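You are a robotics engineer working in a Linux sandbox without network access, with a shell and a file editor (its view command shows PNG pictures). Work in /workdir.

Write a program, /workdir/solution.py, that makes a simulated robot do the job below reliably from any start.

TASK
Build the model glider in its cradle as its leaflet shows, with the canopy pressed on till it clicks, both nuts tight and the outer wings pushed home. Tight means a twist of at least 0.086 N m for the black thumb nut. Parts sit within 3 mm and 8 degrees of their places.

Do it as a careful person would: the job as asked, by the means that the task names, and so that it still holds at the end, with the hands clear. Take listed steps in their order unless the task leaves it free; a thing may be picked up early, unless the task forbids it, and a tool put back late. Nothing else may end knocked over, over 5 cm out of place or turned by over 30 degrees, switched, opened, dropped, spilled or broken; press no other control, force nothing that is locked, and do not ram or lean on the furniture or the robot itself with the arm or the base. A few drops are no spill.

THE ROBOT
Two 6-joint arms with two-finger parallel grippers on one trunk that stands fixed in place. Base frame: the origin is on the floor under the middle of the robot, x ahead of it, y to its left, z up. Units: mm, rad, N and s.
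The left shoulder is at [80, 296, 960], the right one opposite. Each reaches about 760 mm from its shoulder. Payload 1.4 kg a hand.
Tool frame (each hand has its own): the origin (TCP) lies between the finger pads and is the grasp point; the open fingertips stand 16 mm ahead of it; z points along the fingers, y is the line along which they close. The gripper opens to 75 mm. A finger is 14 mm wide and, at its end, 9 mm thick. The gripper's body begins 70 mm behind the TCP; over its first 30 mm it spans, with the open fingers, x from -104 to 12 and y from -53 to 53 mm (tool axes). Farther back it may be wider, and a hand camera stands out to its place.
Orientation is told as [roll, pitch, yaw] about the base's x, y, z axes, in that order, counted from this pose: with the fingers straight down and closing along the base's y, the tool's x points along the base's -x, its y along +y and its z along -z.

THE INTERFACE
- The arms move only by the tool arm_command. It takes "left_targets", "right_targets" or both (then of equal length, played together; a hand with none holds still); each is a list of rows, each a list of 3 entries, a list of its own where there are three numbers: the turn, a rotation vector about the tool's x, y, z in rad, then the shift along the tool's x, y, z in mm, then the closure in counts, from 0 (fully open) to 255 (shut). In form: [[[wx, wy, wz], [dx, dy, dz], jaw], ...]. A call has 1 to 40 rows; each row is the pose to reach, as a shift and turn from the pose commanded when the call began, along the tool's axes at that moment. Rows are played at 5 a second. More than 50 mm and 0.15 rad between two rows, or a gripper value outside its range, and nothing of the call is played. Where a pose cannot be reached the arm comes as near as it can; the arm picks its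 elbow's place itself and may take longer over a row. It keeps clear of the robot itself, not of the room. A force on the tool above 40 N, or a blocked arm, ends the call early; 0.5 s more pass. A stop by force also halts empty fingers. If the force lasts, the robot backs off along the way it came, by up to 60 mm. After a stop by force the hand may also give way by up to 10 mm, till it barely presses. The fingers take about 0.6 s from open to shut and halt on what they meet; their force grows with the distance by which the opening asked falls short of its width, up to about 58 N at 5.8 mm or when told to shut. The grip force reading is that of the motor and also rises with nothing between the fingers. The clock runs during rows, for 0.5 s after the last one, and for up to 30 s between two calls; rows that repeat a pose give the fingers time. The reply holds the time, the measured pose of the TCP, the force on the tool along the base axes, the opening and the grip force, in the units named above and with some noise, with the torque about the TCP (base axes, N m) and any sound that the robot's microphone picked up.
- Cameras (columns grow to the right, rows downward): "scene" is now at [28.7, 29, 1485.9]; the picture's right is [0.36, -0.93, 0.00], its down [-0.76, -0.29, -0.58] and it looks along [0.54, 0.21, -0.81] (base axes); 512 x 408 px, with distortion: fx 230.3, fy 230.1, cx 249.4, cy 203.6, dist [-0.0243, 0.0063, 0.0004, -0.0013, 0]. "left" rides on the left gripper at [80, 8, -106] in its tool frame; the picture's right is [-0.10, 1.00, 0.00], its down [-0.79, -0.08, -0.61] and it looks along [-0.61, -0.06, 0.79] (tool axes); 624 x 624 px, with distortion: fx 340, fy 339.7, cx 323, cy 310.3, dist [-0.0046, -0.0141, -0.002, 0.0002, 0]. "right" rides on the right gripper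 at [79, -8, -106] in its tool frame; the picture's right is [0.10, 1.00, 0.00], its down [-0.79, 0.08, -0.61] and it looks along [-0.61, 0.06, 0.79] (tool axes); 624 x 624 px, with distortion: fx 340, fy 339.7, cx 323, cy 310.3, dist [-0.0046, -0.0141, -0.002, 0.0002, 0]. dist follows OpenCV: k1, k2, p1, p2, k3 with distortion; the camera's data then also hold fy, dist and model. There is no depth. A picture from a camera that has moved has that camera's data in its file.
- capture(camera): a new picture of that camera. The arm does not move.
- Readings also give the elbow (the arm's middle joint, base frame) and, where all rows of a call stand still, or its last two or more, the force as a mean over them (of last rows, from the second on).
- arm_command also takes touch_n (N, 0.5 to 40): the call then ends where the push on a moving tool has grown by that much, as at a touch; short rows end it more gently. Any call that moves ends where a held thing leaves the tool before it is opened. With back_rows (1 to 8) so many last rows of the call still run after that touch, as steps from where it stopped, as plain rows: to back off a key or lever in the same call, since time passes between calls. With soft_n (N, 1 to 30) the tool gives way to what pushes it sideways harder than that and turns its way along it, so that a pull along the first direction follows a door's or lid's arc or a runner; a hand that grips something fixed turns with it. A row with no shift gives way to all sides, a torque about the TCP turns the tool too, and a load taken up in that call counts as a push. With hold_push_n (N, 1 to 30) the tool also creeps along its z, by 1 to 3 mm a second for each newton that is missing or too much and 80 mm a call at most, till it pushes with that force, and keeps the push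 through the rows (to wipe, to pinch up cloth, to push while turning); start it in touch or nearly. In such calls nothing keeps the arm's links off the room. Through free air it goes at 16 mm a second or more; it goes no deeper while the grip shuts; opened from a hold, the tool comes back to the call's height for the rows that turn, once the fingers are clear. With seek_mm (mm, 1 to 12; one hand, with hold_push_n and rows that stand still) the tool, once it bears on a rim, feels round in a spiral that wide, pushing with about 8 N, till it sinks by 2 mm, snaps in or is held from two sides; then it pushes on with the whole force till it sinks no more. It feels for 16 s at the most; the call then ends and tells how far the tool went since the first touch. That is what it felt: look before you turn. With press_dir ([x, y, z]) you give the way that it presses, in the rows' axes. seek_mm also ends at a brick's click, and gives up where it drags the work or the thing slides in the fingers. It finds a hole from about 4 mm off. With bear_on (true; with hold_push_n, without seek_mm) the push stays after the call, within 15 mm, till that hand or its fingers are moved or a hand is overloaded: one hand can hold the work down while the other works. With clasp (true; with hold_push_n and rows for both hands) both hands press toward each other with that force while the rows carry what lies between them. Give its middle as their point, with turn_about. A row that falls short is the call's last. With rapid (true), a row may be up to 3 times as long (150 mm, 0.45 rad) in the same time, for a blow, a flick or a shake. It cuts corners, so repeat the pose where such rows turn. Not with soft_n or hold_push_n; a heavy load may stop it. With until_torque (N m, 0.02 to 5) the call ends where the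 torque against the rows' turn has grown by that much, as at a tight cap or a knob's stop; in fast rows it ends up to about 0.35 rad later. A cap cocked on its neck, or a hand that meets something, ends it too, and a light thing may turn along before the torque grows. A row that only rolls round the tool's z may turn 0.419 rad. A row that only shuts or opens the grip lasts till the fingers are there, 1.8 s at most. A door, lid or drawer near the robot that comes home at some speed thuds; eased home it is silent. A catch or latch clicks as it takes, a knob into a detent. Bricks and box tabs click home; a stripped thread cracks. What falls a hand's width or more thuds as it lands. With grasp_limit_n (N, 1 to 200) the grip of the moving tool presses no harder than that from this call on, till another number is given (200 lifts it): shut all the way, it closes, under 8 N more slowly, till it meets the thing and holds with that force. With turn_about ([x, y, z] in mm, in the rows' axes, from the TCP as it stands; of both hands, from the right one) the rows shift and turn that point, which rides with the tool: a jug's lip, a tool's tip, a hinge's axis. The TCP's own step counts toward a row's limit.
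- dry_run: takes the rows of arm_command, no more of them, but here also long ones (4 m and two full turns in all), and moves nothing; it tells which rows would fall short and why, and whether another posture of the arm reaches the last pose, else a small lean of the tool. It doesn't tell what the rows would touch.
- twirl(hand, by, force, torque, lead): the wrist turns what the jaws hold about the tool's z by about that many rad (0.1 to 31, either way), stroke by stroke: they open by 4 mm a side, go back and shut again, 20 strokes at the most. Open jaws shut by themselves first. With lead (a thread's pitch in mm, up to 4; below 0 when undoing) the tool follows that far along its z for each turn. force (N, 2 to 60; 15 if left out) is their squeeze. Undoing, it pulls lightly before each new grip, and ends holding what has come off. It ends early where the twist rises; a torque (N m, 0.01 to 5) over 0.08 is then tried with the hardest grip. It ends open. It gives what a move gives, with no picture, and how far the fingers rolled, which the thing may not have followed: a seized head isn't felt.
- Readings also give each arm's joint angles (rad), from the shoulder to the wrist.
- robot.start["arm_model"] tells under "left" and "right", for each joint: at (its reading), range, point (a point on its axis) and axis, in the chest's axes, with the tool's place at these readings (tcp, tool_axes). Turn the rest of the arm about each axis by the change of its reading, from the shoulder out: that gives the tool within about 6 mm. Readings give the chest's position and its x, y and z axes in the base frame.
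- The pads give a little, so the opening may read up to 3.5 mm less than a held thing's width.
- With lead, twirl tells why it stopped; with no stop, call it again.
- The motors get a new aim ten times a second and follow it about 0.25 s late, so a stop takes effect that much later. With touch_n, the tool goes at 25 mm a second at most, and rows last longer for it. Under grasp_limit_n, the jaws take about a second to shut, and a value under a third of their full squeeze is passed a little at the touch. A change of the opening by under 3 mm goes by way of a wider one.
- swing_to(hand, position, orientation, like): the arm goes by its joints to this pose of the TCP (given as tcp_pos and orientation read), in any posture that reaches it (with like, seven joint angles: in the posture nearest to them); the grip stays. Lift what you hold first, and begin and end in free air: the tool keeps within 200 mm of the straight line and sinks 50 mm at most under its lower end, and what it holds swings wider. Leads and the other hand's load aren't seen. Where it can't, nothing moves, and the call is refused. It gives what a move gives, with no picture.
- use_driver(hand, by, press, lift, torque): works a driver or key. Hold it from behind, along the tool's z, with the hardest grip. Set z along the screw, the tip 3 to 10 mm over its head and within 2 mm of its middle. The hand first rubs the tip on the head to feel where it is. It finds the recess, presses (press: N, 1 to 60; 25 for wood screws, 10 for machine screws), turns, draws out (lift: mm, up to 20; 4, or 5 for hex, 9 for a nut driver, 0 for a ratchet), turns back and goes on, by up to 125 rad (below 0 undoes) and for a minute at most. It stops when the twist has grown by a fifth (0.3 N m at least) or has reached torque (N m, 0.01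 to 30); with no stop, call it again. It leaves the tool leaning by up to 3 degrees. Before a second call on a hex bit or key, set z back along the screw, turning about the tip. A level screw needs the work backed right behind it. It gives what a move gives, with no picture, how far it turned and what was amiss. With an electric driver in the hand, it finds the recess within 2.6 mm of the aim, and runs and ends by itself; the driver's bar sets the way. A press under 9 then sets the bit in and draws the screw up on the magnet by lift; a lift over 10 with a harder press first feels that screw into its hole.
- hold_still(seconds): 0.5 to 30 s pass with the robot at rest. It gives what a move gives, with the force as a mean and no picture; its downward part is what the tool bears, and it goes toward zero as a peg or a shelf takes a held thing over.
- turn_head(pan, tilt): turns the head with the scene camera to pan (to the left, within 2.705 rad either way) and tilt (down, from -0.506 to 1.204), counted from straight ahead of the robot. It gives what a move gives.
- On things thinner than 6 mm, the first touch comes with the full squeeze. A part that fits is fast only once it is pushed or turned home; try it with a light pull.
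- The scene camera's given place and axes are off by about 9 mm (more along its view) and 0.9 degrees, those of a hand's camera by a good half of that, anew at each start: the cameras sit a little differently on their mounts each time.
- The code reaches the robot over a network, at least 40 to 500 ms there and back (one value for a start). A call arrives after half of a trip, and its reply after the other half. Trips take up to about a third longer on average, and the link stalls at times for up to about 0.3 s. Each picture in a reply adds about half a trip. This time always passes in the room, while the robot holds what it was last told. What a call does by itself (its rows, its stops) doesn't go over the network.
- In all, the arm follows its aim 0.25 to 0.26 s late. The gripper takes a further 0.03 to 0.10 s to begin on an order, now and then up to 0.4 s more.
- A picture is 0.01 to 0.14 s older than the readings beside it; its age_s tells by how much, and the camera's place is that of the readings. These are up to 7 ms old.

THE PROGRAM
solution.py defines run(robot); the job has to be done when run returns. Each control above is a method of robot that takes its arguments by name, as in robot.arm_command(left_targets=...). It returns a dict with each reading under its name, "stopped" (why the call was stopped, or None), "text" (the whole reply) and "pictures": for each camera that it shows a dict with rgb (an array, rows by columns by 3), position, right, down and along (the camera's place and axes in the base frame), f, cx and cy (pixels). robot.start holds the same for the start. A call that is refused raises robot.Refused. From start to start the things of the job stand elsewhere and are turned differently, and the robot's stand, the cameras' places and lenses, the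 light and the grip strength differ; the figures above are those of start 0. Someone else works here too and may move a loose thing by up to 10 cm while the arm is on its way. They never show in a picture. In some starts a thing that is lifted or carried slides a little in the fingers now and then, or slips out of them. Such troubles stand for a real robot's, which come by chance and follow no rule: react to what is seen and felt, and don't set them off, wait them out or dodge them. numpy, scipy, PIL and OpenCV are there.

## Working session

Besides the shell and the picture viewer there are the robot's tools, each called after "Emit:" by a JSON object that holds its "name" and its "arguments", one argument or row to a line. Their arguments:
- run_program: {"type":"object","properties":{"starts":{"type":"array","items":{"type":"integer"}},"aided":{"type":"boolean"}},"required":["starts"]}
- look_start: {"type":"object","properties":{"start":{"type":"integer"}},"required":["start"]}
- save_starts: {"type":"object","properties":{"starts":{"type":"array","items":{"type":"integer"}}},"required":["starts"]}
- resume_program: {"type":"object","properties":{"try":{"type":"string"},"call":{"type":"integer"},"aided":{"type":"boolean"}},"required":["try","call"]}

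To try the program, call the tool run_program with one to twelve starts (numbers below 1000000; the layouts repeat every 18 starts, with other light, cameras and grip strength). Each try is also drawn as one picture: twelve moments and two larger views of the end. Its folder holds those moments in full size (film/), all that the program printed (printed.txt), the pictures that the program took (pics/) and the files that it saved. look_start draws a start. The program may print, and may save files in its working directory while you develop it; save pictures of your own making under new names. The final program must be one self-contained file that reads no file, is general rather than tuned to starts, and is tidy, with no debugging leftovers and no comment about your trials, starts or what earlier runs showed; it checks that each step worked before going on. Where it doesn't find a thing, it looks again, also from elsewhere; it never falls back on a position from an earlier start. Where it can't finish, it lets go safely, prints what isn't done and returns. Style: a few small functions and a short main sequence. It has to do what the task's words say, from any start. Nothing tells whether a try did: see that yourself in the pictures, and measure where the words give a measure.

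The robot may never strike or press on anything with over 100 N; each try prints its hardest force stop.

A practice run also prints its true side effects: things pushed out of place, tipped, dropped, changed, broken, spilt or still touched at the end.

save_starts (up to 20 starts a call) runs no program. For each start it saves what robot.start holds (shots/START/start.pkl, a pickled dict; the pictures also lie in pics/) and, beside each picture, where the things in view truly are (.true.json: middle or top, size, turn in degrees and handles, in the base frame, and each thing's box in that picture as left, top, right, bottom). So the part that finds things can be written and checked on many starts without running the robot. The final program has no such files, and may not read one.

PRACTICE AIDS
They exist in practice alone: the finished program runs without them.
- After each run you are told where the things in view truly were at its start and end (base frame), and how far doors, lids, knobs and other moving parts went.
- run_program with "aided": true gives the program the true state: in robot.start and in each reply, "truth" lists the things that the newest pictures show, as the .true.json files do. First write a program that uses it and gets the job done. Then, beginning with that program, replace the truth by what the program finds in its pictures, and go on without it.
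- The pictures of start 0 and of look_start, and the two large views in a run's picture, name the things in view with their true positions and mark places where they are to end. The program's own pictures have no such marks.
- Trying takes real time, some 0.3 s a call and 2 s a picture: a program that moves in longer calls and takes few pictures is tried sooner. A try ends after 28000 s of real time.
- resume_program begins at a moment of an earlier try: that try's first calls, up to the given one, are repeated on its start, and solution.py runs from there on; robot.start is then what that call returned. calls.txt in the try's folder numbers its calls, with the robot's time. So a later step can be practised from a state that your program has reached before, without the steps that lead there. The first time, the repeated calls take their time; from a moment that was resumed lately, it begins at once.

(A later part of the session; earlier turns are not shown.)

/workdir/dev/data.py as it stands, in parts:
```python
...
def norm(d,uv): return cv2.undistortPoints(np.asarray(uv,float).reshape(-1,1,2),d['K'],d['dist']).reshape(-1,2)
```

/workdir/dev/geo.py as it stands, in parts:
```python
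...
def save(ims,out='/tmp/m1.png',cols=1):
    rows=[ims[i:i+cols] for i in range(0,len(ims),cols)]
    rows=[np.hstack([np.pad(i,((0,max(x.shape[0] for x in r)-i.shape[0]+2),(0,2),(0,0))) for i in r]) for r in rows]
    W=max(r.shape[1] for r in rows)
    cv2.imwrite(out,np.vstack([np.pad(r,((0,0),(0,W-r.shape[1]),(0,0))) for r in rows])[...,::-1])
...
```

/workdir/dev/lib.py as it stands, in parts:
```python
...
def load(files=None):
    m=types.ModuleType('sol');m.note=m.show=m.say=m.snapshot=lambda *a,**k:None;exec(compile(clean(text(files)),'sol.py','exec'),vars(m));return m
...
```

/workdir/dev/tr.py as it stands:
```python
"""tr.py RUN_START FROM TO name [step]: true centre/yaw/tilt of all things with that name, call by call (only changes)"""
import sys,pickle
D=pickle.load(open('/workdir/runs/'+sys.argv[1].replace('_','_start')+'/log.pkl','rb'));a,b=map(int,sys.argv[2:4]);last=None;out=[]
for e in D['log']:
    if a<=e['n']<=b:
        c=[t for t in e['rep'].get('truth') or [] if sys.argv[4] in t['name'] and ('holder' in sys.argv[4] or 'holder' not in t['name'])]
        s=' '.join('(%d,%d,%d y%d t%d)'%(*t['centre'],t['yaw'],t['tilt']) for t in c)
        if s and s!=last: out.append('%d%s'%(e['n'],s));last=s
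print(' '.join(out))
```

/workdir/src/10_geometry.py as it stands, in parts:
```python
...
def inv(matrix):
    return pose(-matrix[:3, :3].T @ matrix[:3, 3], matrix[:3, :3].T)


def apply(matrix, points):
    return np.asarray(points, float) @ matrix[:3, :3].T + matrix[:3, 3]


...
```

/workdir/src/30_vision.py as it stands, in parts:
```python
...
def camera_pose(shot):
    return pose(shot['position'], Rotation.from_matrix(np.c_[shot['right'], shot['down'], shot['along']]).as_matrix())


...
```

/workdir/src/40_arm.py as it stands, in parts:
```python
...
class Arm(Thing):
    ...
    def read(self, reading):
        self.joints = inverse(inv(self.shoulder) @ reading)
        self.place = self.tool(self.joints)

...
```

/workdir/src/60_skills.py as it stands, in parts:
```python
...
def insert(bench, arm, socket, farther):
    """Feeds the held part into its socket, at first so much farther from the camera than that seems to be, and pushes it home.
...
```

```bash
cd /workdir; cat src/20_models.py
```

```text
# ---------------------------------------------------------------- models of the parts

UP, SPARE_SLOT = (0, 0, 1), (0, 80, 0)
COLOURS = {  # typical colour, tolerance of its tint, darkest and lightest value
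    'mat': ((75, 115, 92), 0.03, 40, 190), 'white': ((240, 238, 232), 0.035, 130, 400), 'black': ((42, 44, 43), 0.05, 0, 75),
    'grey': ((107, 111, 111), 0.025, 60, 200), 'slate': ((54, 60, 54), 0.05, 30, 95), 'steel': ((160, 155, 155), 0.05, 70, 400), 'hole': ((120, 110, 100), 1.0, 0, 400),
    'blue': ((38, 64, 135), 0.08, 50, 230), 'red': ((226, 55, 48), 0.07, 110, 400), 'green': ((58, 185, 92), 0.05, 110, 300),
    'orange': ((237, 122, 38), 0.045, 150, 400), 'yellow': ((160, 135, 22), 0.06, 60, 400), 'brass': ((165, 128, 38), 0.045, 65, 400),
    'olive': ((74, 71, 29), 0.085, 30, 400), 'copper': ((130, 62, 20), 0.08, 35, 300), 'wood': ((152, 106, 61), 0.04, 60, 250), 'ply': ((205, 173, 116), 0.03, 120, 400)}


def mirrored(points):
    points = np.array(points, float)
    return np.vstack([points, points[::-1] * (1, -1, 1)])


def box(x0, x1, y0, y1, z0, z1):
    return np.array(list(product((x0, x1), (y0, y1), (z0, z1))), float)


def slab(outline, z0, z1):
    return mirrored([(x, y, z) for z in (z0, z1) for x, y in outline])


def oblong(x0, x1, half, z):
    return mirrored([(x0, half, z), (x1, half, z)])


def ring(x, z, radius, count=16):
    angles = np.arange(count) * 2 * np.pi / count
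    return np.c_[x + radius * np.cos(angles), radius * np.sin(angles), np.full(count, z)]


def upright(x, *profile, count=24):
    """A turned body on a vertical axis, from (height, radius) pairs."""
    return np.vstack([ring(x, z, radius, count) for z, radius in profile])


def lying(z, *profile, count=20):
    """A turned body along x, from (x, radius) pairs."""
    return upright(z, *profile, count=count)[:, ::-1]


def cradle_shape():
    def cheek(x0, x1, y0, y1, z0, z1):
        return np.array([(x, y, z) for x in (x0, x1) for y, z in ((y0, z0), (y1, z0), (y1, z1), (y0 + ~4.46, z1), (y0, z1 - ~2.26))])
    plate, half, end, top, post, post_half, inner, outer = ~8.46, ~23.54, ~55.14, ~29.76, ~45.54, ~14.40, ~18.51, ~40.99
    cheeks = [cheek(x0, x1, inner, half, top, ~46.66) for x0, x1 in ((-end, -outer), (outer, end))]
    cheeks.append(cheek(~188.05, ~200.11, ~9.44, post_half, post, ~55.70))
    solids = [('ply', slab([(~-71.01, 36), (~223.84, 36)], 0, plate)), ('wood', box(-end, end, -half, half, plate, top)),
              ('wood', box(~182.18, ~205.90, -post_half, post_half, plate, post))]
    return Shape(solids + [('wood', c * (1, side, 1)) for c in cheeks for side in (1, -1)], [('hole', oblong(~-26.76, ~34.45, ~3.69, top), UP)])


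def fuselage_shape():
    deck, half, seat, seat_half, tail, tail_half = ~29.76, ~17.82, ~45.71, ~13.71, ~31.57, ~9.15
    sections = [(~-116.56, ~2.92, ~23.14, 15), (~-110.58, ~8.03, ~26.55, 8), (~-98.81, ~12.78, ~29.18, 3), (~-80.57, ~16.35, deck, 0),
                (~-59.17, half, deck, 0), (~50.91, half, deck, 0), (~80.08, ~13.51, deck, 8), (~107.30, ~6.74, deck, 18)]
    hull = mirrored([(x, w, top - drop) for x, w, top, _ in sections for drop in (0, 1)])
    belly = mirrored([point for x, w, top, low in sections for point in
                      ((x, w - 0.3, top - 1), (x, w - 0.3, 0.6 * low + 0.4 * top), (x, 0.7 * w, 0.9 * low + 0.1 * top), (x, 0.4 * w, low))])
    solids = [('white', hull), ('', belly), ('black', lying(~23.75, (105, 5), (159, 5))), ('black', box(~-30.60, ~29.19, -3, 3, ~-8.09, 0)),
              ('white', slab([(~-3.89, seat_half), (~50.53, seat_half), (~76.06, ~9.75), (~89.26, ~6.03)], deck, seat)),
              ('white', box(~158.80, ~232.09, -tail_half, tail_half, ~17.77, tail))]
    for x, foot, top, radius in ((~19.32, seat, ~63.20, 2.4), (~43.26, seat, ~52.14, 2), (~175.06, tail, ~45.12, 2.4), (~195.02, tail, ~37.89, 2)):
        solids.append(('steel', upright(x, (foot, radius), (top, radius), count=12)))
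    holes = [ring(~-68.60, deck, ~7.44, 24), oblong(~-55.16, ~-14.16, ~9.50, deck), oblong(~65.27, ~83.06, ~2.87, seat), oblong(~207.02, ~226.86, ~2.90, tail)]
    x0, x1, z0, z1 = ~-55.58, ~44.25, ~17.96, ~22.00
    stripe = np.array([(x0, half, z0), (x1, half, z0), (x1, half, z1), (x0, half, z1)])
    return Shape(solids, [('hole', hole, UP) for hole in holes] + [('hole', stripe * (1, side, 1), (0, side, 0)) for side in (1, -1)])


def aerofoil(y, front=-28, rear=28, thickness=1.0):
    profile = [(-28, 0), (-28, ~4.52), (~-25.23, ~7.15), (~-17.18, ~9.60), (-8, 10), (~6.29, ~8.37), (28, ~2.96), (28, 0)]
    return np.array([(front + (x + 28) / 56 * (rear - front), y, z * thickness) for x, z in profile])


def centre_shape():
    end, front, rear, under, over, slope = ~44.37, ~-13.12, ~-3.19, ~3.21, ~6.16, ~0.12
    sections = ((end, 0, 0), (~65.29, 0, 0), (~70.24, ~2.47, ~0.96))
    tongue = np.array([(x, y, z + slope * (y - end)) for y, dx, dz in sections for x in (front + dx, rear - dx) for z in (under + dz, over - dz)])
    return Shape([('white', mirrored(aerofoil(end))), ('black', tongue), ('black', tongue * (1, -1, 1))],
                 [('hole', ring(~-10.13, ~9.85, ~2.84), UP), ('hole', ring(~13.83, ~6.05, ~2.34), UP)])


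def wing_shape(colour, side):
    joint = aerofoil(~40.23)
    outer = [joint, aerofoil(~110.49, ~-25.94, ~24.84, ~0.87), aerofoil(~155.09, ~-20.12, ~20.91, ~0.66), aerofoil(170, ~-9.25, ~16.84, ~0.41)]
    x0, x1, z0, z1 = ~-13.67, ~-2.60, ~3.43, ~6.82
    socket = np.array([(x0, 0, z0), (x1, 0, z0), (x1, 0, z1), (x0, 0, z1)])
    return Shape([('white', np.vstack([aerofoil(0), joint]) * (1, side, 1)), (colour, np.vstack(outer) * (1, side, 1))],
                 [('hole', socket, (0, -side, 0))])


def tailplane_shape():
    top, tip = ~5.74, ~66.18
    return Shape([('orange', slab([(~-21.29, ~12.00), (~-10.30, ~58.09), (~-1.22, tip), (21, tip)], 0, top))],
                 [('hole', ring(~-7.19, top, ~2.93), UP), ('hole', ring(~12.84, top, ~2.41), UP)])


def pod_shape():
    axis, radius, rear, hub, prop, half, tab = ~48.75, ~9.15, ~12.06, ~19.08, ~22.10, ~4.46, ~8.59
    stations = ((3, 0.5, ~2.41), (~15.41, ~1.09, ~4.09), (~30.24, 0.8, ~2.17))
    blade = np.array([(prop + s * dx, y, s * dz) for y, dx, dz in stations for s in (1, -1)] + [(prop + 1, 13, 0), (prop - 1, 13, 0)])
    return Shape([('grey', lying(axis, (~-22.15, ~2.20), (~-17.07, ~7.13), (~-9.11, radius), (rear, radius))),
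                  ('copper', lying(axis, (rear, 7.5), (hub, 7.5))), ('black', lying(axis, (hub, ~3.75), (~24.70, ~3.58), (~29.49, 0.5), count=10)),
                  ('black', blade + (0, 0, axis)), ('black', blade * (1, -1, -1) + (0, 0, axis)),
                  ('slate', box(~-10.57, ~10.49, -half, half, 12, axis - 7)), ('slate', box(-tab, tab, -2.5, 2.5, 0, 12))])


def fin_shape():
    top = ~55.86
    outline = ((~-12.14, 0), (~4.82, ~51.88), (~9.84, top), (~25.66, top), (~29.83, ~51.95), (~25.81, 0))
    return Shape([('blue', mirrored([(x, 3, z) for x, z in outline])), ('wood', box(-9.5, 9.5, -2.5, 2.5, -11, 0))])


def canopy_shape():
    sections = ((-46, ~5.68, ~1.77), (~-37.92, ~12.07, ~10.95), (~-23.34, ~16.35, ~17.62), (~0.08, ~17.39, ~21.23), (~24.62, ~17.27, ~20.98), (46, ~16.47, ~19.01))
    arch = np.abs([(np.cos(a), np.sin(a)) for a in np.linspace(0, np.pi / 2, 7)]) ** ~0.63
    return Shape([('blue', mirrored([(x, half * c, height * s) for x, half, height in sections for c, s in arch]))])


def battery_shape():
    label = ~16.88
    return Shape([('yellow', box(-20, 20, -9, 9, 0, 24))], [('yellow', oblong(-label, label, ~6.39, 24), UP)])


def weight_shape():
    """The weight, whose bright side mirrors the mat."""
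    return Shape([('olive', upright(0, (0, 5.5), (1.5, 7), (22, 7))), ('brass', upright(0, (22, 7), (22.5, 7), (24, 5.5)))])


def nut_shape():
    return Shape([('black', upright(0, (0, 7.9), (1, 8.9), (10, 8.9), (11, 7.9)))])


def rack_shape(front, rear, half, rail):
    """A holder's plate and its two rails, under a part that lies on them."""
    return Shape([('', box(front, rear, -half, half, -18, -12))]
                 + [('', box(front + 5, rear - 5, y - 4, y + 4, -12, 0)) for y in (rail, -rail)])


def trestle_shape():
    """The fuselage's holder, under the fuselage."""
    cheeks = [box(x, x + 20, y, y + 8, 0, 16) for x, y in product((-60, 36), (-26, 18))]
    return Shape([('', block) for block in (box(-61, 189, -26, 26, -16, 0), box(165, 189, -15, 15, 0, 16), *cheeks)])


def stand_shape():
    """The fin's holder with its spare slot, under the fin."""
    return Shape([('wood', box(-25, 25, -20, 100, -20, 0))], [('hole', oblong(-10.3, 10.3, 3.3, 0) + SPARE_SLOT, UP)])


def finger_shape(side):
    """A finger in the tool's frame, with the jaws shut."""
    sections = ((16, -6.6, 5.7, 0.3, 2.7), (2.2, -18.6, 5.8, 0.35, 5.0), (-12.8, -31.9, 5.9, 1.15, 7.7), (-54.4, -68.7, 6.2, 3.5, 25.0))
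    corners = np.array([(x, side * y, z) for z, far, near, inner, outer in sections for x in (far, near) for y in (inner, outer)])
    return Shape([('', corners[k:k + 8]) for k in (0, 4, 8)] + [('', box(-97, 6.2, -25 * side, 26 * side, -64, -55))],
                 [('hole', corners[[2, 6, 14, 15, 11, 3]], (1, 0, 0)), ('hole', corners[[0, 4, 12, 14, 6, 2]], (0, -side, 0))])


def hand_shape():
    """The gripper's body, the wrist and the camera on its stalk, in the tool's frame."""
    camera = apply(pose((80, 0, -106), ry(-0.66)), box(-15, 15, -24, 24, -28, 0))
    return Shape([('black', box(-104, 12, -53, 53, -100, -62)), ('', upright(-44, (-200, 70), (-125, 70), (-100, 35), count=8)),
                  ('black', camera), ('', box(0, 85, -20, 20, -140, -112))])
```

```bash
cd /workdir; cat dev/drops.py; ls runs | sed 's/_start.*//' | uniq -c | tr '\n' ' '; cat > dev/events.py <<'EOF'
"""events.py RUNS: chance events (drops; jumps while no hand is near) and how the part came to rest"""
import sys,glob,pickle,numpy as np
for run in sys.argv[1:]:
  for d in sorted(glob.glob('/workdir/runs/%s_start*'%run)):
    try: D=pickle.load(open(d+'/log.pkl','rb'))
    except Exception: continue
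    last={};out=[];L=D['log'];hands=np.zeros((2,3));prev=hands
    def later(i,name,n=6):
        r=None
        for e in L[i:]:
            c=[t for t in e['rep'].get('truth') or [] if t['name']==name]
            if c:
                r=c;n-=1
                if n==0: break
        return ' '.join('(%d,%d,%d y%d t%d)'%(*t['centre'],t['yaw'],t['tilt']) for t in r or [])
    for i,e in enumerate(L):
        r=e['rep']
        if 'left_tcp_pos' in r: prev=hands;hands=np.array([r['left_tcp_pos'],r['right_tcp_pos']])
        T=[t for t in r.get('truth') or [] if 'holder' not in t['name']]
        if 'left the tool' in (r.get('stopped') or ''):
            h=hands[int('right hand' in r['stopped'])]
            c=min(((np.linalg.norm(np.array(v[0])-p),k) for k,v in last.items() for p in (prev[int('right hand' in r['stopped'])],)),default=(0,'?'))[1]
            out.append('%d DROP %s from %s -> %s'%(e['n'],c,h.astype(int),later(i,c)))
        for t in T:
            if 'nut' in t['name']: continue
            if t['name'] in last:
                p,j=last[t['name']]
                if np.linalg.norm(np.array(t['centre'])-p)>25 and i-j<4 and min(np.linalg.norm(x-p) for x in (*hands,*prev))>75 and p[2]<790 and t['centre'][2]<790: out.append('%d MOVED %s %s -> %s'%(e['n'],t['name'],np.round(p).astype(int),later(i,t['name'])))
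            last[t['name']]=(np.array(t['centre']),i)
    if out: print(d[14:],len(L),' | '.join(out)[:420])
EOF
python3 dev/events.py 024 025 026 027 028 029 030
```

```text
"""drops.py GLOB: moments when a held thing left the tool"""
import re,glob,sys,pickle
for d in sorted(glob.glob('runs/%s*/notes.txt'%sys.argv[1])):
    part='';out=[];n=0
    for l in open(d):
        m=re.match(r'(\d+) (PLAN|STOPOVER) (\w+ ?\w*?) (left|right)',l)
        if m: part=m[3];n+=1
        if 'left the tool' in l or 'thud' in l: out.append('%s %s %s'%(l.split()[0],part,'thud' if 'thud' in l else 'left'))
    if out: print(d[5:-10],n,' | '.join(out[:8]))
      1 002       1 003       1 004       2 005       1 006       1 007       1 008       1 009       2 010       1 011       1 012       1 013       1 014       1 015       1 016       1 017       6 018       1 019       1 020       8 021       6 022       8 023       8 024      12 025      12 027      12 028      12 029      12 030 024_start62 984 635 MOVED blue fin [495 177 782] -> (446,149,783 y-115 t8)
025_start88 828 175 MOVED brass nose weight [415  75 752] -> (434,94,752 y103 t0)
027_start92 941 885 DROP brass nose weight from [ 497 -190  878] -> (393,-70,798 y-45 t0)
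028_start124 842 164 MOVED brass nose weight [426  36 752] -> (458,35,752 y102 t0)
028_start125 616 348 DROP blue fin from [487 -56 954] -> (574,31,782 y-87 t0)
029_start130 942 348 DROP white wing centre from [ 442 -162  797] -> (448,-117,763 y-101 t0)
030_start139 826 12 MOVED grey motor pod [442  31 769] -> (393,104,754 y-64 t82)
030_start143 834 121 MOVED grey motor pod [581 255 769] -> (678,228,754 y-89 t82)
030_start144 438 330 DROP orange tailplane from [634  55 876] -> (615,78,751 y-55 t2)
030_start148 440 263 DROP brass nose weight from [486 104 916] -> (620,219,752 y-57 t180)
030_start149 229 147 DROP white fuselage from [ 472 -183  853] -> (517,-220,773 y-58 t77)
```

```bash
cd /workdir; for r in 145 147; do grep -n "PLAN red wing" -A200 runs/030_start$r/notes.txt | grep "PECK\|SEATED\|FIT red\|open" | cut -d- -f2- | cut -c1-110 | tail -12; done; python3 dev/tr.py 030_145 880 930 "red outer" | cut -c1-900;  python3 dev/tr.py 030_147 1050 1100 "red outer" | cut -c1-700; python3 dev/tr.py 030_147 500 1100 "wing centre" | cut -c1-700
```

```text
908 PECK red wing [0.7 0.1 1.2] st 0 left 1.5  !!
910 FIT red wing q0.83 at [511.5 34.9 816.2] [-7.7 0.3 -2.0] moved [-0.1 -0.8 -3.6] [3.9 1.1 -0.7]
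910 PECK red wing [0.4 0.2 1.5] st 0 left -1.4  !!
912 FIT red wing q0.82 at [512.2 36.7 816.5] [-7.4 0.2 -2.1] moved [0.0 -1.0 -4.3] [4.8 1.3 -0.7]
912 PECK red wing [0.9 0.2 2.0] st 0 left -3.2  !!
914 FIT red wing q0.50 at [511.2 36.1 813.6] [-11.7 -0.6 0.1] moved [1.9 -0.2 -1.6] [1.7 0.9 1.7]
914 PECK red wing [-0.0 -0.1 -0.9] st 1 left -3.0  !!
916 FIT red wing q0.74 at [513.4 36.3 816.0] [-6.5 0.2 -4.5] moved [-0.0 -0.6 -4.2] [4.8 0.8 -0.6]
916 PECK red wing [2.2 0.1 1.5] st 2 left -2.8  !!
918 open l z834.7  lag [-0.1 -0.1 0.0] F [0 0 -0] T [0.00 0.02 -0.04] dj [-0 -1 1 -1 1 2] w65.9
922 FIT red wing q0.55 at [513.1 36.0 816.2] [-7.7 0.2 -3.7] moved [-1.0 0.7 0.1] [0.3 -0.2 -1.1]
922 SEATED? red wing 0.55 [0.6 0.6 0.7 0.3 -0.0 -1.1] !!
1074 PECK red wing [-0.7 0.3 2.0] st 0 left 6.2  !!
1076 FIT red wing q0.87 at [481.4 -13.4 814.3] [-7.4 0.1 -0.3] moved [1.5 -1.3 -0.4] [0.0 0.2 1.1]
1076 PECK red wing [-0.8 -0.0 -0.0] st 0 left 1.6  !!
1078 FIT red wing q0.86 at [481.5 -10.7 813.8] [-7.3 0.1 -0.4] moved [1.5 -1.2 -0.4] [-0.0 0.3 1.1]
1078 PECK red wing [-0.7 -0.1 -0.6] st 0 left -1.2  !!
1080 FIT red wing q0.86 at [481.5 -9.8 814.3] [-7.7 0.4 -0.5] moved [1.5 -1.3 -0.4] [0.0 0.3 1.1]
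1080 PECK red wing [-0.4 0.0 0.0] st 1 left -1.4  !!
1082 FIT red wing q0.85 at [481.4 -9.4 815.1] [-8.2 0.3 -0.7] moved [1.5 -1.4 -0.4] [0.1 0.4 1.0]
1082 PECK red wing [-0.4 0.1 1.0] st 2 left -1.2  !!
1084 open r z830.7  lag [-0.5 0.3 0.5] F [1 1 0] T [-0.06 0.02 -0.02] dj [0 -0 -2 4 2 2] w65.5
1088 FIT red wing q0.86 at [482.0 -11.3 815.0] [-5.6 0.4 -0.7] moved [-0.1 0.1 -1.0] [1.1 0.5 -0.1]
1088 SEATED? red wing 0.86 [0.0 0.3 0.7 1.1 0.5 -0.1] !!
880(485,-17,889 y-90 t5) 881(489,-88,864 y-91 t8) 882(486,-88,836 y-91 t8) 883(485,-84,836 y-91 t8) 885(486,-80,834 y-91 t8) 887(487,-78,837 y-91 t8) 888(487,-78,836 y-91 t8) 889(487,-76,837 y-91 t8) 891(487,-74,833 y-91 t8) 893(487,-72,836 y-91 t8) 895(486,-70,834 y-91 t8) 897(487,-67,833 y-91 t8) 899(487,-64,832 y-91 t8) 901(487,-61,833 y-91 t8) 903(487,-58,832 y-91 t7) 905(487,-55,833 y-91 t8) 907(487,-53,833 y-91 t8) 909(487,-49,832 y-91 t8) 911(487,-48,832 y-91 t7) 915(484,-49,830 y-94 t6) 917(484,-49,831 y-94 t6) 918(484,-50,829 y-94 t5)
1050(396,-117,763 y-105 t0) 1053(395,-117,763 y-103 t0) 1054(393,-118,770 y-103 t1) 1055(397,-116,794 y-103 t0) 1057(483,-203,863 y-91 t7) 1059(484,-131,861 y-91 t7) 1060(485,-133,837 y-91 t7) 1061(486,-130,835 y-91 t7) 1063(484,-126,833 y-91 t7) 1065(487,-122,835 y-91 t7) 1066(487,-122,836 y-91 t7) 1067(487,-119,835 y-91 t7) 1069(486,-115,834 y-91 t7) 1071(486,-109,834 y-91 t7) 1073(486,-105,834 y-91 t7) 1075(486,-101,832 y-91 t7) 1077(486,-99,831 y-91 t7) 1079(486,-98,832 y-91 t8) 1081(486,-98,834 y-92 t8) 1083(485,-98,834 y-92 t8) 1084(486,-99,829 y-91 t5)
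500(489,30,821 y-91 t0) 505(489,30,821 y-91 t1) 506(489,30,821 y-91 t0) 541(490,30,821 y-91 t0) 561(490,30,821 y-91 t1) 564(490,30,821 y-91 t0) 575(490,29,821 y-91 t1) 577(490,30,821 y-91 t0) 579(490,31,821 y-91 t1) 580(490,30,821 y-91 t0) 583(490,31,821 y-91 t1) 585(490,30,821 y-91 t0) 587(490,31,821 y-91 t2) 588(490,31,821 y-91 t1) 589(490,30,821 y-91 t0) 591(490,31,821 y-91 t1) 592(490,30,821 y-91 t1) 593(490,30,821 y-91 t0) 595(490,31,821 y-91 t1) 596(490,30,821 y-91 t0) 599(490,31,821 y-91 t2) 600(490,31,821 y-91 t1) 601(490,30,821 y-91 t0) 603(490,31,821 y-91 t1) 604(490,30,821 y-91 t0) 607(490,31,821 y-91 t1) 608(490,30,821 y-91 t0) 611(490,30,821 y-91 t1) 612(490,30,821 y-91 t0) 616(
```

```bash
cd /workdir; python3 - <<'EOF'
import glob,pickle,numpy as np,re
for d in sorted(glob.glob('runs/02[5-9]_start*')+glob.glob('runs/030_start*')):
    N=open(d+'/notes.txt').read()
    if 'STATE red wing' not in N: continue
    D=pickle.load(open(d+'/log.pkl','rb'));T={}
    for e in D['log']:
        for t in e['rep'].get('truth') or []: T[t['name']]=t
    f=np.array(T['white fuselage']['centre']);o=[]
    for n in ('white wing centre','green outer wing','red outer wing'):
        t=T[n];o.append('%s y%.0f'%((np.array(t['centre'])-f+(29,0,0))[:2].astype(int),t['yaw']+90))
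    s=[re.findall(r'SEATED\? %s \S+ \[(.*?)\]'%n,N)[-1].split() for n in ('green wing','red wing')]
    print(d[5:].replace('_start','_'),*o,'| est',re.findall(r'HEADING wing centre (\S+)',N)[-1],[(x[1],x[5]) for x in s])
EOF
```

```text
Traceback (most recent call last):
  File "<stdin>", line 12, in <module>
IndexError: list index out of range
```

```bash
cd /workdir; cat > dev/wend.py <<'EOF'
"""wend.py RUNS: true end offsets of centre and wings"""
import glob,pickle,numpy as np,re,sys
for d in sorted(x for r in sys.argv[1:] for x in glob.glob('/workdir/runs/%s_start*'%r)):
    N=open(d+'/notes.txt').read()
    if 'STATE red wing' not in N: continue
    D=pickle.load(open(d+'/log.pkl','rb'));T={}
    for e in D['log']:
        for t in e['rep'].get('truth') or []: T[t['name']]=t
    if not T: continue
    f=np.array(T['white fuselage']['centre']);o=[]
    for n in ('white wing centre','green outer wing','red outer wing'):
        t=T[n];o.append('%d,%d y%.0f'%(*(np.array(t['centre'])-f+(29,0,0))[:2],t['yaw']+90))
    s=[re.findall(r'SEATED\? %s \S+ \[(.*?)\]'%n,N)[-1].split() for n in ('green wing','red wing')]
    print(d[14:].replace('_start','_'),' | '.join(o),'| est',re.findall(r'HEADING wing centre (\S+)',N)[-1:],*[x[5] for x in s])
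EOF
python3 dev/wend.py 027 028 029 030; python3 -c "
import pickle
D=pickle.load(open('/workdir/runs/030_start147/log.pkl','rb'))
for e in D['log'][::-1]:
    c=[t for t in e['rep'].get('truth') or [] if 'red outer' in t['name']]
    if c: print(c);break"
```

```text
027_106 1,0 y-2 | 7,129 y-2 | -6,-130 y-4 | est ['-2.6'] 0.9 -0.8
027_91 0,0 y0 | 0,129 y0 | 0,-129 y0 | est ['-0.4'] 0.8 -0.0
027_92 1,0 y0 | 0,129 y0 | 3,-129 y0 | est ['0.3'] 0.2 -0.2
027_93 1,0 y-2 | 4,130 y-1 | -3,-129 y-2 | est ['-1.2'] 0.8 -0.3
027_95 0,0 y0 | 0,129 y0 | 1,-129 y0 | est ['0.2'] 0.2 -0.2
027_96 0,0 y0 | 1,129 y0 | 1,-129 y0 | est ['0.2'] -0.2 0.2
028_114 0,0 y0 | 0,129 y0 | 1,-130 y0 | est ['0.1'] 0.1 -0.2
028_116 1,0 y0 | 0,129 y1 | 3,-130 y1 | est ['-0.1'] 0.6 0.0
028_121 1,0 y0 | 2,129 y0 | 0,-130 y-1 | est ['-0.3'] 0.3 -0.1
028_124 1,0 y0 | 0,129 y0 | 1,-130 y0 | est ['0.3'] 0.4 -0.6
029_126 0,0 y0 | 0,129 y0 | 0,-129 y0 | est ['0.2'] 0.0 0.2
029_128 1,0 y0 | 0,129 y0 | 2,-129 y0 | est ['0.2'] 0.4 -0.3
029_129 0,1 y0 | -1,130 y1 | -1,-129 y-1 | est ['-0.1'] 0.5 -0.4
029_130 1,-1 y-1 | 2,128 y0 | -1,-130 y-1 | est ['-0.4'] -0.4 -0.4
029_132 0,0 y-1 | 1,129 y-1 | -1,-129 y-1 | est ['-0.3'] -0.3 -0.2
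029_133 1,0 y-1 | 1,130 y0 | -2,-129 y-1 | est ['-0.4'] 0.4 -0.0
029_134 1,1 y0 | 1,130 y0 | 0,-129 y-1 | est ['0.3'] 0.3 -0.5
029_135 1,0 y0 | 0,129 y0 | 1,-129 y0 | est ['0.1'] -0.3 -0.0
029_137 0,0 y0 | 0,129 y0 | -1,-129 y0 | est ['-0.1'] -0.2 -0.0
030_138 1,0 y1 | 0,129 y1 | 2,-130 y0 | est ['0.5'] 0.2 -0.2
030_140 1,1 y0 | 1,130 y0 | 0,-129 y0 | est ['-0.1'] -0.1 0.1
030_141 1,0 y0 | 0,129 y0 | 2,-129 y0 | est ['0.1'] 0.5 -0.3
030_145 1,0 y-1 | 2,129 y-1 | -5,-131 y-4 | est ['-0.4'] 0.0 -1.1
030_146 1,0 y0 | 0,129 y0 | 2,-129 y0 | est ['0.4'] 0.4 -0.2
030_147 0,0 y-1 | 2,130 y-1 | -3,-129 y-1 | est ['-0.7'] 0.4 -0.1
[{'name': 'red outer wing', 'centre': [486.0, -99.0, 829.0], 'size': [170.0, 56.0, 10.0], 'yaw': -91.0, 'tilt': 5, 'foot_top_z': [816.0, 842.0]}]
```

```bash
cd /workdir; awk '$1>=355 && $1<=480' runs/030_start142/notes.txt | grep -v "FIT cradle\|FIT fuselage\|stir\|lift\|outlook" | sed 's/ lag .*w/ w/; s/ !!//' | cut -c1-110 | head -60; python3 dev/tr.py 030_142 350 800 "thumb nut" | cut -c1-2500
```

```text
355 FIT wing nut q0.84 at [374.2 -41.1 870.7] [0.6 -0.4 150.9] moved [0.2 0.0 -0.8] [-0.0 -0.1 0.0]
358 trim l z863.5 err [-1.3 0.1 -1.0] rot [0.1 0.0 -0.2] w16.4
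359 FIT wing nut q0.97 at [373.1 -5.7 844.4] [0.2 -0.3 150.1] moved [0.2 -0.0 -1.0] [-0.1 0.0 -0.0]
359 PECK wing nut [-0.7 0.3 0.0] st 0 left 10.0 
361 FIT wing nut q0.96 at [374.4 -3.3 839.9] [0.1 -0.6 150.2] moved [0.3 -0.0 -0.9] [-0.0 -0.1 -0.0]
361 PECK wing nut [-0.2 1.9 0.0] st 0 left 5.7 
363 FIT wing nut q0.91 at [374.3 -3.4 835.9] [0.0 -0.4 150.4] moved [0.3 -0.0 -0.9] [-0.1 -0.1 -0.0]
363 PECK wing nut [1.4 3.4 0.0] st 0 left 1.5 
365 FIT wing nut q0.95 at [375.7 -2.8 835.2] [-0.6 0.1 150.3] moved [0.3 -0.0 -1.0] [-0.1 -0.1 -0.0]
365 PECK wing nut [2.2 2.7 0.0] st 1 left 1.2 
367 FIT wing nut q0.95 at [377.2 -2.6 835.2] [-0.2 -0.4 150.3] moved [0.3 -0.0 -1.0] [-0.1 -0.1 -0.0]
367 PECK wing nut [3.8 3.6 0.0] st 2 left 1.2 
369 open l z854.4  w27.7
375 FIT wing nut q0.40 at [374.7 -4.8 838.4] [0.1 -0.3 150.9] moved [0.7 -0.2 6.0] [-0.0 -0.1 0.0]
377 poise r z853.2 err [-0.9 -0.1 2.1] rot [-0.2 -0.3 -0.1] w28.4
378 poise r z850.7 err [0.6 0.1 -0.4] rot [-0.2 -0.3 -0.1] w28.4
378 stroke right 24 [0.1 -1.0 22.3 -2.3 2.0 0.1] slack 5.5
380 shut r z854.3 err [3.0 0.5 2.4] rot [0.5 -1.2 -0.1] w0.2
380 TROUBLE wing nut the fingers missed the wing nut
381 open r z852.6  w11.0
386 FIT wing nut q0.30 at [373.0 -7.1 839.8] [0.0 -1.0 150.4] moved [0.1 0.1 1.6] [0.0 -0.0 0.0]
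386 TROUBLE wing nut the wing nut is not on its stud
387 FIT wing nut q0.15 at [372.6 -7.0 826.2] [0.8 0.0 0.5] moved [0.2 -0.1 -0.5] [0.0 0.1 0.0]
387 SEATED? wing nut 0.00 [0.0 -0.0 -0.0 0.0 0.0 0.0]
389 FIT wing nut q0.31 at [370.8 -5.3 824.3] [1.1 -0.1 0.3] moved [-0.2 0.0 -2.4] [-0.0 -0.0 -0.0]
389 SEATED? wing nut 0.00 [-0.0 0.0 0.0 0.0 0.0 0.0]
391 FIT wing nut q0.30 at [371.3 -6.0 827.2] [1.0 0.1 0.8] moved [-0.1 0.1 -2.5] [0.0 0.0 -0.0]
391 SEATED? wing nut 0.00 [-0.0 -0.0 -0.0 0.0 0.0 0.0]
393 FIT wing nut q0.32 at [372.2 -6.7 823.9] [0.8 -0.0 0.4] moved [-0.2 0.0 -2.9] [-0.0 0.0 0.0]
393 SEATED? wing nut 0.00 [0.0 -0.0 -0.0 0.0 0.0 0.0]
393 FIT wing nut q0.57 at [378.0 -4.9 836.9] [2.0 -1.4 -0.3] moved [5.4 1.8 4.6] [1.2 -1.4 -0.6]
393 PLAN wing nut right 1.1 [-3 -1 18 2 -15 15] 
395 FIT wing nut q0.50 at [374.6 -1.9 836.3] [2.3 -1.0 0.3] moved [-3.3 2.9 -0.6] [0.3 0.4 0.6]
397 poise r z871.7 err [-0.2 -0.4 -0.8] rot [-0.3 -0.0 -0.3] w48.0
398 FIT wing nut q0.47 at [372.4 -0.6 835.0] [2.6 -0.8 0.4] moved [-2.2 1.2 -1.9] [0.5 0.6 0.0]
400 poise r z851.3 err [0.8 -1.4 -2.0] rot [-0.1 -0.2 -0.3] w44.1
401 poise r z851.2 err [-0.4 -0.7 -2.0] rot [-0.0 0.0 0.1] w44.1
402 poise r z853.1 err [-2.1 -0.6 -0.1] rot [-0.4 0.4 0.1] w44.1
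403 poise r z854.5 err [-0.2 0.9 1.2] rot [0.1 0.1 0.2] w44.1
404 shut 17.8 r z853.5 err [-0.4 0.2 0.3] rot [0.2 0.1 0.1] w15.1
404 TROUBLE wing nut the fingers missed the wing nut
405 open r z853.3  w26.0
409 FIT wing nut q0.33 at [371.2 -5.7 824.0] [0.9 -0.0 0.6] moved [-0.0 -0.2 -2.8] [0.0 0.0 0.0]
409 SEATED? wing nut 0.00 [-0.0 0.0 0.0 0.0 0.0 0.0]
411 FIT wing nut q0.36 at [371.4 -4.6 821.9] [1.1 -0.3 0.5] moved [-0.2 -0.1 -3.9] [0.0 -0.0 -0.0]
411 SEATED? wing nut 0.00 [0.0 0.0 0.0 0.0 0.0 0.0]
413 FIT wing nut q0.34 at [371.4 -6.3 825.6] [1.1 0.2 0.8] moved [-0.2 -0.0 -3.5] [0.1 0.1 0.0]
413 SEATED? wing nut 0.00 [0.0 0.0 0.0 0.0 0.0 0.0]
415 FIT wing nut q0.39 at [372.1 -6.8 824.3] [0.9 -0.1 0.4] moved [-0.1 -0.0 -2.4] [-0.0 -0.0 0.0]
415 SEATED? wing nut 0.00 [-0.0 0.0 0.0 0.0 0.0 0.0]
415 FIT wing nut q0.36 at [375.4 -7.3 833.9] [1.1 0.6 0.7] moved [3.2 -0.5 1.8] [0.2 0.7 0.3]
417 FIT wing nut q0.75 at [564.8 453.3 740.3] [-0.0 0.0 36.7] moved [0.0 0.0 0.0] [0.0 0.0 0.0]
425 FIT wing nut q0.62 at [746.5 -188.2 740.1] [0.0 -0.0 138.6] moved [0.0 0.0 0.0] [0.0 0.0 0.0]
431 FIT wing nut q0.76 at [178.0 598.0 739.8] [0.0 0.0 127.8] moved [0.0 0.0 0.0] [0.0 0.0 0.0]
439 FIT wing nut q1.09 at [399.8 264.4 746.4] [-1.1 -0.9 6.8] moved [0.0 0.0 0.0] [0.0 0.0 0.0]
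442 FIT wing nut q0.80 at [176.4 173.1 740.1] [-0.0 0.0 -155.0] moved [0.0 0.0 0.0] [0.0 0.0 0.0]
463 FIT wing nut q1.10 at [404.9 265.2 747.8] [-0.1 1.9 166.4] moved [0.0 0.0 0.0] [0.0 0.0 0.0]
466 SURVEY wing n 0.88
466 PLAN wing nut left 2.7 [1 -4 18 18 -14 103] 
468 FIT wing nut q0.01 at [405.4 265.2 747.8] [-0.2 1.9 166.4] moved [0.4 0.1 -0.0] [0.0 -0.0 -0.0]
350(451,170,746 y-115 t0) (418,261,745 y133 t0) 351(448,170,751 y-115 t1) (418,261,745 y133 t0) 352(452,170,776 y-115 t0) (418,261,745 y133 t0) 354(381,-54,874 y33 t1) (418,261,745 y133 t0) 356(380,-21,878 y32 t1) (418,261,745 y133 t0) 357(380,-20,854 y32 t1) (418,261,745 y133 t0) 358(380,-19,848 y32 t0) (418,261,745 y133 t0) 360(381,-17,843 y32 t0) (418,261,745 y133 t0) 362(382,-16,840 y32 t0) (418,261,745 y133 t0) 364(383,-16,839 y32 t1) (418,261,745 y133 t0) 366(385,-16,839 y32 t0) (418,261,745 y133 t0) 368(384,-15,839 y32 t0) (418,261,745 y133 t0) 369(390,-16,834 y40 t37) (418,261,745 y133 t0) 370(390,-15,835 y37 t35) (418,261,745 y133 t0) 377(391,-15,835 y39 t42) (418,261,745 y133 t0) 378(393,-14,834 y15 t39) (418,261,745 y133 t0) 379(391,-12,831 y9 t11) (418,261,745 y133 t0) 380(390,-11,831 y5 t9) (418,261,745 y133 t0) 381(389,-12,831 y5 t8) (418,261,745 y133 t0) 382(390,-12,831 y3 t9) (418,261,745 y133 t0) 425(418,261,745 y133 t0) 431(390,-12,831 y3 t9) (418,261,745 y133 t0) 442(418,261,745 y133 t0) 449(390,-12,831 y3 t9) 452(390,-12,831 y3 t9) (418,261,745 y133 t0) 480(390,-12,831 y3 t9) (418,259,747 y143 t11) 481(390,-12,831 y3 t9) (419,259,745 y144 t0) 502(419,259,745 y144 t0) 508(390,-12,831 y3 t9) (419,259,745 y144 t0) 514(419,259,745 y144 t0) 519(390,-12,831 y3 t9) (419,259,745 y144 t0) 521(419,259,745 y144 t0) 533(416,255,746 y127 t1) 534(412,255,752 y127 t1) 535(415,255,775 y127 t1) 537(377,-18,875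 y139 t2) 538(390,-12,831 y3 t9) (377,-18,875 y139 t2) 539(390,-12,831 y3 t9) (377,-18,876 y139 t1) 540(390,-12,831 y3 t9) (378,-19,854 y139 t1) 541(390,-12,831 y3 t9) (376,-17,848 y140 t1) 543(390,-11,831 y3 t9) (380,-19,845 y140 t2) 545(392,-10,830 y3 t9) (380,-19,842 y140 t4) 547(394,-11,830 y4 t8) (382,-21,842 y140 t8) 549(393,-11,830 y4 t9) (380,-20,842 y140 t7) 551(394,-9,830 y4 t8) (380,-19,842 y140 t7) 553(395,-11,830 y4 t9) (376,-17,840 y140 t5) 555(395,-11,830 y4 t9) (378,-18,840 y140 t5) 559(395,-11,830 y4 t9) (377,-17,840 y140 t4) 561(396,-11,830 y5 t9) (377,-18,840 y140 t4) 563(396,-11,830 y5 t9) (377,-17,840 y140 t3) 565(396,-11,830 y5 t9) (377,-16,840 y140 t3) 567(397,-12,830 y5 t9) (377,-17,840 y140 t3) 569(398,-12,830 y5 t9) (374,-16,840 y140 t3) 571(401,-10,829 y4 t14) (378,-17,840 y140 t3) 572(402,-11,829 y4 t14) (378,-17,840 y140 t2) 573(402,-11,829 y4 t14) (376,-15,846 y140 t3) 574(402,-11,829 y4 t14) (378,-17,871 y140 t3) 575(402,-11,829 y4 t14) (379,-17,880 y140 t3) 577(402,-11,829 y4 t14) (379,-17,879 y140 t3) 578(402,-11,82
```

```bash
cd /workdir; python3 - <<'EOF'
import glob,re,numpy as np
A=[]
for d in sorted(glob.glob('runs/02[7-9]_start*')+glob.glob('runs/030_start*')):
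    N=open(d+'/notes.txt').read().split('\n');seq=[]
    for i,l in enumerate(N):
        m=re.match(r'(\d+) PECK (\w+) nut \[(.*?)\] st (\d) left (\S+)',l)
        if m: seq.append((np.linalg.norm(list(map(float,m[3].split()))),float(m[5]),m[1],m[2]))
        elif seq and re.match(r'\d+ (open|TROUBLE)',l):
            nxt=[x for x in N[i:] if re.match(r'\d+ (TROUBLE|turned \S+ !!)',x)][:1]
            ok=nxt and 'turned' in nxt[0]
            A.append((seq[-1][0],seq[-1][1],len(seq)))
            if not ok or max(s[0] for s in seq[-3:])>2.3 or len(seq)>9: print(d[5:].replace('_start','_'),seq[-1][2],seq[-1][3],'OK' if ok else nxt[0][12:50] if nxt else '',len(seq),' '.join('%.1f/%.1f'%s[:2] for s in seq[-4:]))
            seq=[]
A=np.array(A);print(len(A),np.percentile(A,[5,25,50,75,90,95],axis=0).round(1).T)
EOF
```

```text
027_107 544 tail tail nut the tail nut does not come ti 10 1.1/-3.5 0.5/-5.7 0.6/-6.2 0.4/-6.4
027_92 545 tail OK 17 1.4/2.8 2.0/-0.3 2.1/-0.9 2.1/-0.2
027_93 396 wing OK 7 1.6/3.5 2.3/0.2 2.5/0.1 2.7/0.2
027_95 565 tail OK 9 2.4/4.9 2.6/1.0 2.0/0.5 1.9/0.5
027_96 450 wing OK 12 0.2/-1.0 0.1/-1.2 0.1/-1.1 0.5/-0.6
027_96 595 tail tail nut the left hand has caught on s 5 1.0/6.7 0.9/-1.0 1.4/-1.7 1.5/-1.8
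027_98 912 tail tail nut the right hand has caught on  15 0.7/3.1 1.9/0.2 1.6/-0.4 2.1/-0.3
028_110 655 tail OK 7 1.7/4.3 1.9/-0.8 4.0/-1.7 4.1/-1.8
028_116 602 tail tail nut the left hand has caught on s 11 1.2/3.2 1.9/-0.2 2.0/-0.3 1.4/-0.6
028_121 539 tail OK 7 3.7/2.9 2.5/0.2 1.2/-0.4 0.9/-0.6
029_128 505 tail tail nut the right hand has caught on  9 1.4/2.8 1.6/-0.7 1.3/-1.4 1.1/-1.3
029_129 391 wing OK 10 0.5/3.7 2.5/0.5 0.6/-0.2 1.4/0.8
029_129 558 tail OK 21 1.9/2.3 0.8/-1.0 0.9/-1.3 1.0/-1.2
029_131 554 tail OK 10 0.8/3.5 1.9/0.1 1.8/0.1 1.7/0.1
029_133 551 tail tail nut the left hand has caught on s 12 0.7/3.5 1.8/-0.3 1.3/-0.7 1.1/-0.8
030_139 561 tail OK 5 0.4/6.8 2.7/0.0 0.6/-0.7 0.0/-1.1
030_141 545 tail OK 10 1.9/3.0 2.1/0.7 1.9/0.5 1.6/0.2
030_142 367 wing wing nut the fingers missed the wing n 5 1.9/5.7 3.7/1.5 3.5/1.2 5.2/1.2
030_142 590 wing OK 21 2.5/1.6 0.9/-1.4 0.9/-1.5 1.0/-1.4
030_143 546 tail OK 8 2.5/1.7 3.7/-1.2 3.9/-1.2 3.9/-1.2
030_147 421 wing OK 9 0.7/3.5 2.5/0.2 1.4/-0.2 1.0/-0.4
030_147 562 tail OK 13 1.3/3.3 1.4/-0.5 1.3/-0.6 1.3/-0.6
70 [[ 0.2  0.5  1.   1.4  2.1  2.5]
 [-1.9 -1.1 -0.7 -0.3  0.2  0.6]
 [ 5.   6.   7.   9.  11.1 14.1]]
```

```bash
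cd /workdir; cat dev/logs.py dev/fits.py; python3 - <<'EOF'
import pickle
for r in (139,142,143):
    D=pickle.load(open('/workdir/runs/030_start%d/log.pkl'%r,'rb'))
    for e in D['log'][::-1]:
        c=[t for t in e['rep'].get('truth') or [] if 'motor pod' in t['name']]
        if c: print(c);break
EOF
```

```text
"""pictures and fits of dev runs"""
import sys,pickle,glob,cv2,numpy as np
sys.path.insert(0,'/workdir/dev')
import lib
from geo import save
def fits(run):
    run='/workdir/runs/'+run;D=pickle.load(open(run+'/log.pkl','rb'))
    P={int(f.split('/')[-1].split('_')[0]):f for f in glob.glob(run+'/pics/*.png')}
    shots=[l for l in D['log'] if l['pics']];files=[P[k] for k in sorted(P) if k>0][-len(shots):]
    S={l['n']:(f,list(l['pics'].values())[0]) for l,f in zip(shots,files)}
    for f in D['fits']: f['file'],f['shot']=S[f['call']]
    return D['fits']
def picture(L,f):
    p=L.Picture(dict(f['shot'],rgb=cv2.imread(f['file'])[...,::-1].copy()),f['camera']);p.free=np.unpackbits(f['free'])[:p.free.size].reshape(p.free.shape).copy();return p
def ortho(p,T,O,u,v,ur,vr,s=6,grid=10,label=''):
    A,B=np.meshgrid(np.arange(ur[0],ur[1],1/s),np.arange(vr[1],vr[0],-1/s))
    X=np.array(O)+A[...,None]*np.array(u)+B[...,None]*np.array(v)
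    im=cv2.remap(p.rgb.astype('u1'),p.project(X@T[:3,:3].T+T[:3,3]).astype('f4'),None,cv2.INTER_CUBIC)
    for a in range(int(np.ceil(ur[0]/grid))*grid,int(ur[1]),grid):
        x=int(round((a-ur[0])*s));cv2.putText(im,str(a),(x-10,im.shape[0]-4),0,0.38,(0,255,255))
        for b in range(int(np.ceil(vr[0]/grid))*grid,int(vr[1]),grid): cv2.drawMarker(im,(x,int(round((vr[1]-b)*s))),(255,0,255),cv2.MARKER_CROSS,4)
    for b in range(int(np.ceil(vr[0]/grid))*grid,int(vr[1]),grid): cv2.putText(im,str(b),(0,int((vr[1]-b)*s)+4),0,0.38,(0,255,255))
    cv2.putText(im,label,(30,12),0,0.45,(255,255,0));return im
def scene(L,f,B):
    """sets the bench's things to the logged scene; parts near their seats ride on their bodies"""
    S=f['scene'];B.cradle.place=B.cradle.anchor=S['cradle']
    for p in B.parts.values():
        p.parent=None;p.place=S.get(p.name)
        if p.holder: p.holder.place=S.get(p.holder.name)
        if p.place is not None and p.body.place is not None and (p.body is B.cradle or p.body.parent):
            if np.linalg.norm((p.place-p.body.pose@p.seat)[:3,3])<(7 if 'nut' in p.name else 3): p.put(p.place,p.body);p.anchor=p.place
    return B
def truths(run):
    D=pickle.load(open('/workdir/runs/'+run+'/log.pkl','rb'));return {e['n']:{t['name']:t for t in e['rep'].get('truth') or []} for e in D['log']}
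"""fits.py size RUN:AT[-AT][:name] ... : overlays of the fits made in runs; size<0 shows whole pictures"""
import sys,pickle,glob,cv2,numpy as np
sys.path.insert(0,'/workdir/dev')
from geo import save
import logs
size=int(sys.argv[1]);whole=size<0;size=abs(size);ims=[];C={}
for spec in sys.argv[2:]:
    run,at,name=(spec+':').split(':')[:3];a,b=(at.split('-')*2)[:2]
    run=run.replace('_','_start')
    if run not in C: C[run]=logs.fits(run)
    for f in C[run]:
        if int(a)<=f['at']<=int(b) and name in f['name']:
            im=cv2.imread(f['file'])[...,::-1];uv=f['uv'] if len(f['uv']) else np.array([[0,0],[623,623.]])
            c=(uv.min(0)+uv.max(0))/2;s=size/(np.ptp(uv,axis=0).max()+40)
            if whole: c,s=np.array([312,312]),size/624
            M=np.array([[-s,0,size/2+s*c[0]],[0,-s,size/2+s*c[1]]])
            im=cv2.warpAffine(im,M,(size,size),flags=cv2.INTER_CUBIC if s>1 else cv2.INTER_AREA)
            for u in np.rint(uv@M[:,:2].T+M[:,2]).astype(int).clip(1,size-1): im[u[1],u[0]]=(255,0,255);im[u[1]-1,u[0]]=(255,255,255)
            cv2.putText(im,'%s %d %s %.2f'%(run.split('start')[1],f['at'],f['name'],f['q']),(3,14),0,.5,(255,255,0));ims.append(im)
save(ims[:20],'/tmp/m1.png',min(len(ims),1600//size))
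[{'name': 'grey motor pod', 'centre': [393.0, 104.0, 754.0], 'size': [60.0, 51.0, 58.0], 'yaw': -64.0, 'tilt': 82, 'foot_top_z': [711.0, 796.0]}]
[{'name': 'grey motor pod', 'centre': [434.0, 86.0, 754.0], 'size': [60.0, 51.0, 58.0], 'yaw': -45.0, 'tilt': 82, 'foot_top_z': [711.0, 796.0]}]
[{'name': 'grey motor pod', 'centre': [678.0, 228.0, 754.0], 'size': [60.0, 51.0, 58.0], 'yaw': -89.0, 'tilt': 82, 'foot_top_z': [711.0, 796.0]}]
```

```bash
cd /workdir; grep -c . runs/030_start143/notes.txt; python3 - <<'EOF'
import sys; sys.path.insert(0,'/workdir/dev')
import logs,p1,cv2,numpy as np,pickle,glob
from geo import save
L=p1.L;ims=[]
for run,c,calls in (('030_start139',(393,104,750),(753,755,757)),('030_start143',(678,228,750),(768,770,772)),('030_start142',(434,86,750),(0,))):
    D=pickle.load(open('/workdir/runs/'+run+'/log.pkl','rb'))
    P={int(f.split('/')[-1].split('_')[0]):f for f in glob.glob('/workdir/runs/'+run+'/pics/*.png')}
    shots=[l for l in D['log'] if l['pics']];files=[P[k] for k in sorted(P) if k>0][-len(shots):];out=[]
    for l,f in zip(shots,files):
        s=list(l['pics'].values())[0]
        t=[t for t in l['rep'].get('truth') or [] if 'motor pod' in t['name'] and t['tilt']==82]
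        if not t: continue
        T=L.camera_pose(s);v=L.apply(L.inv(T),np.array(c,float));u=v[:2]/v[2]*340+312
        if v[2]>0 and (abs(u-312)<250).all() and u[1]<430: out.append((np.linalg.norm(v),f,u,v[2]))
    for d,f,u,z in sorted(out,key=lambda o:o[0])[:9:3]:
        im=cv2.imread(f)[...,::-1];s=400/(130*340/z);M=np.array([[-s,0,200+s*u[0]],[0,-s,200+s*u[1]]]);ims.append(cv2.warpAffine(im,M,(400,400),flags=cv2.INTER_CUBIC))
save(ims[:8],'/tmp/m1.png',4)
EOF
```

```text
813
```

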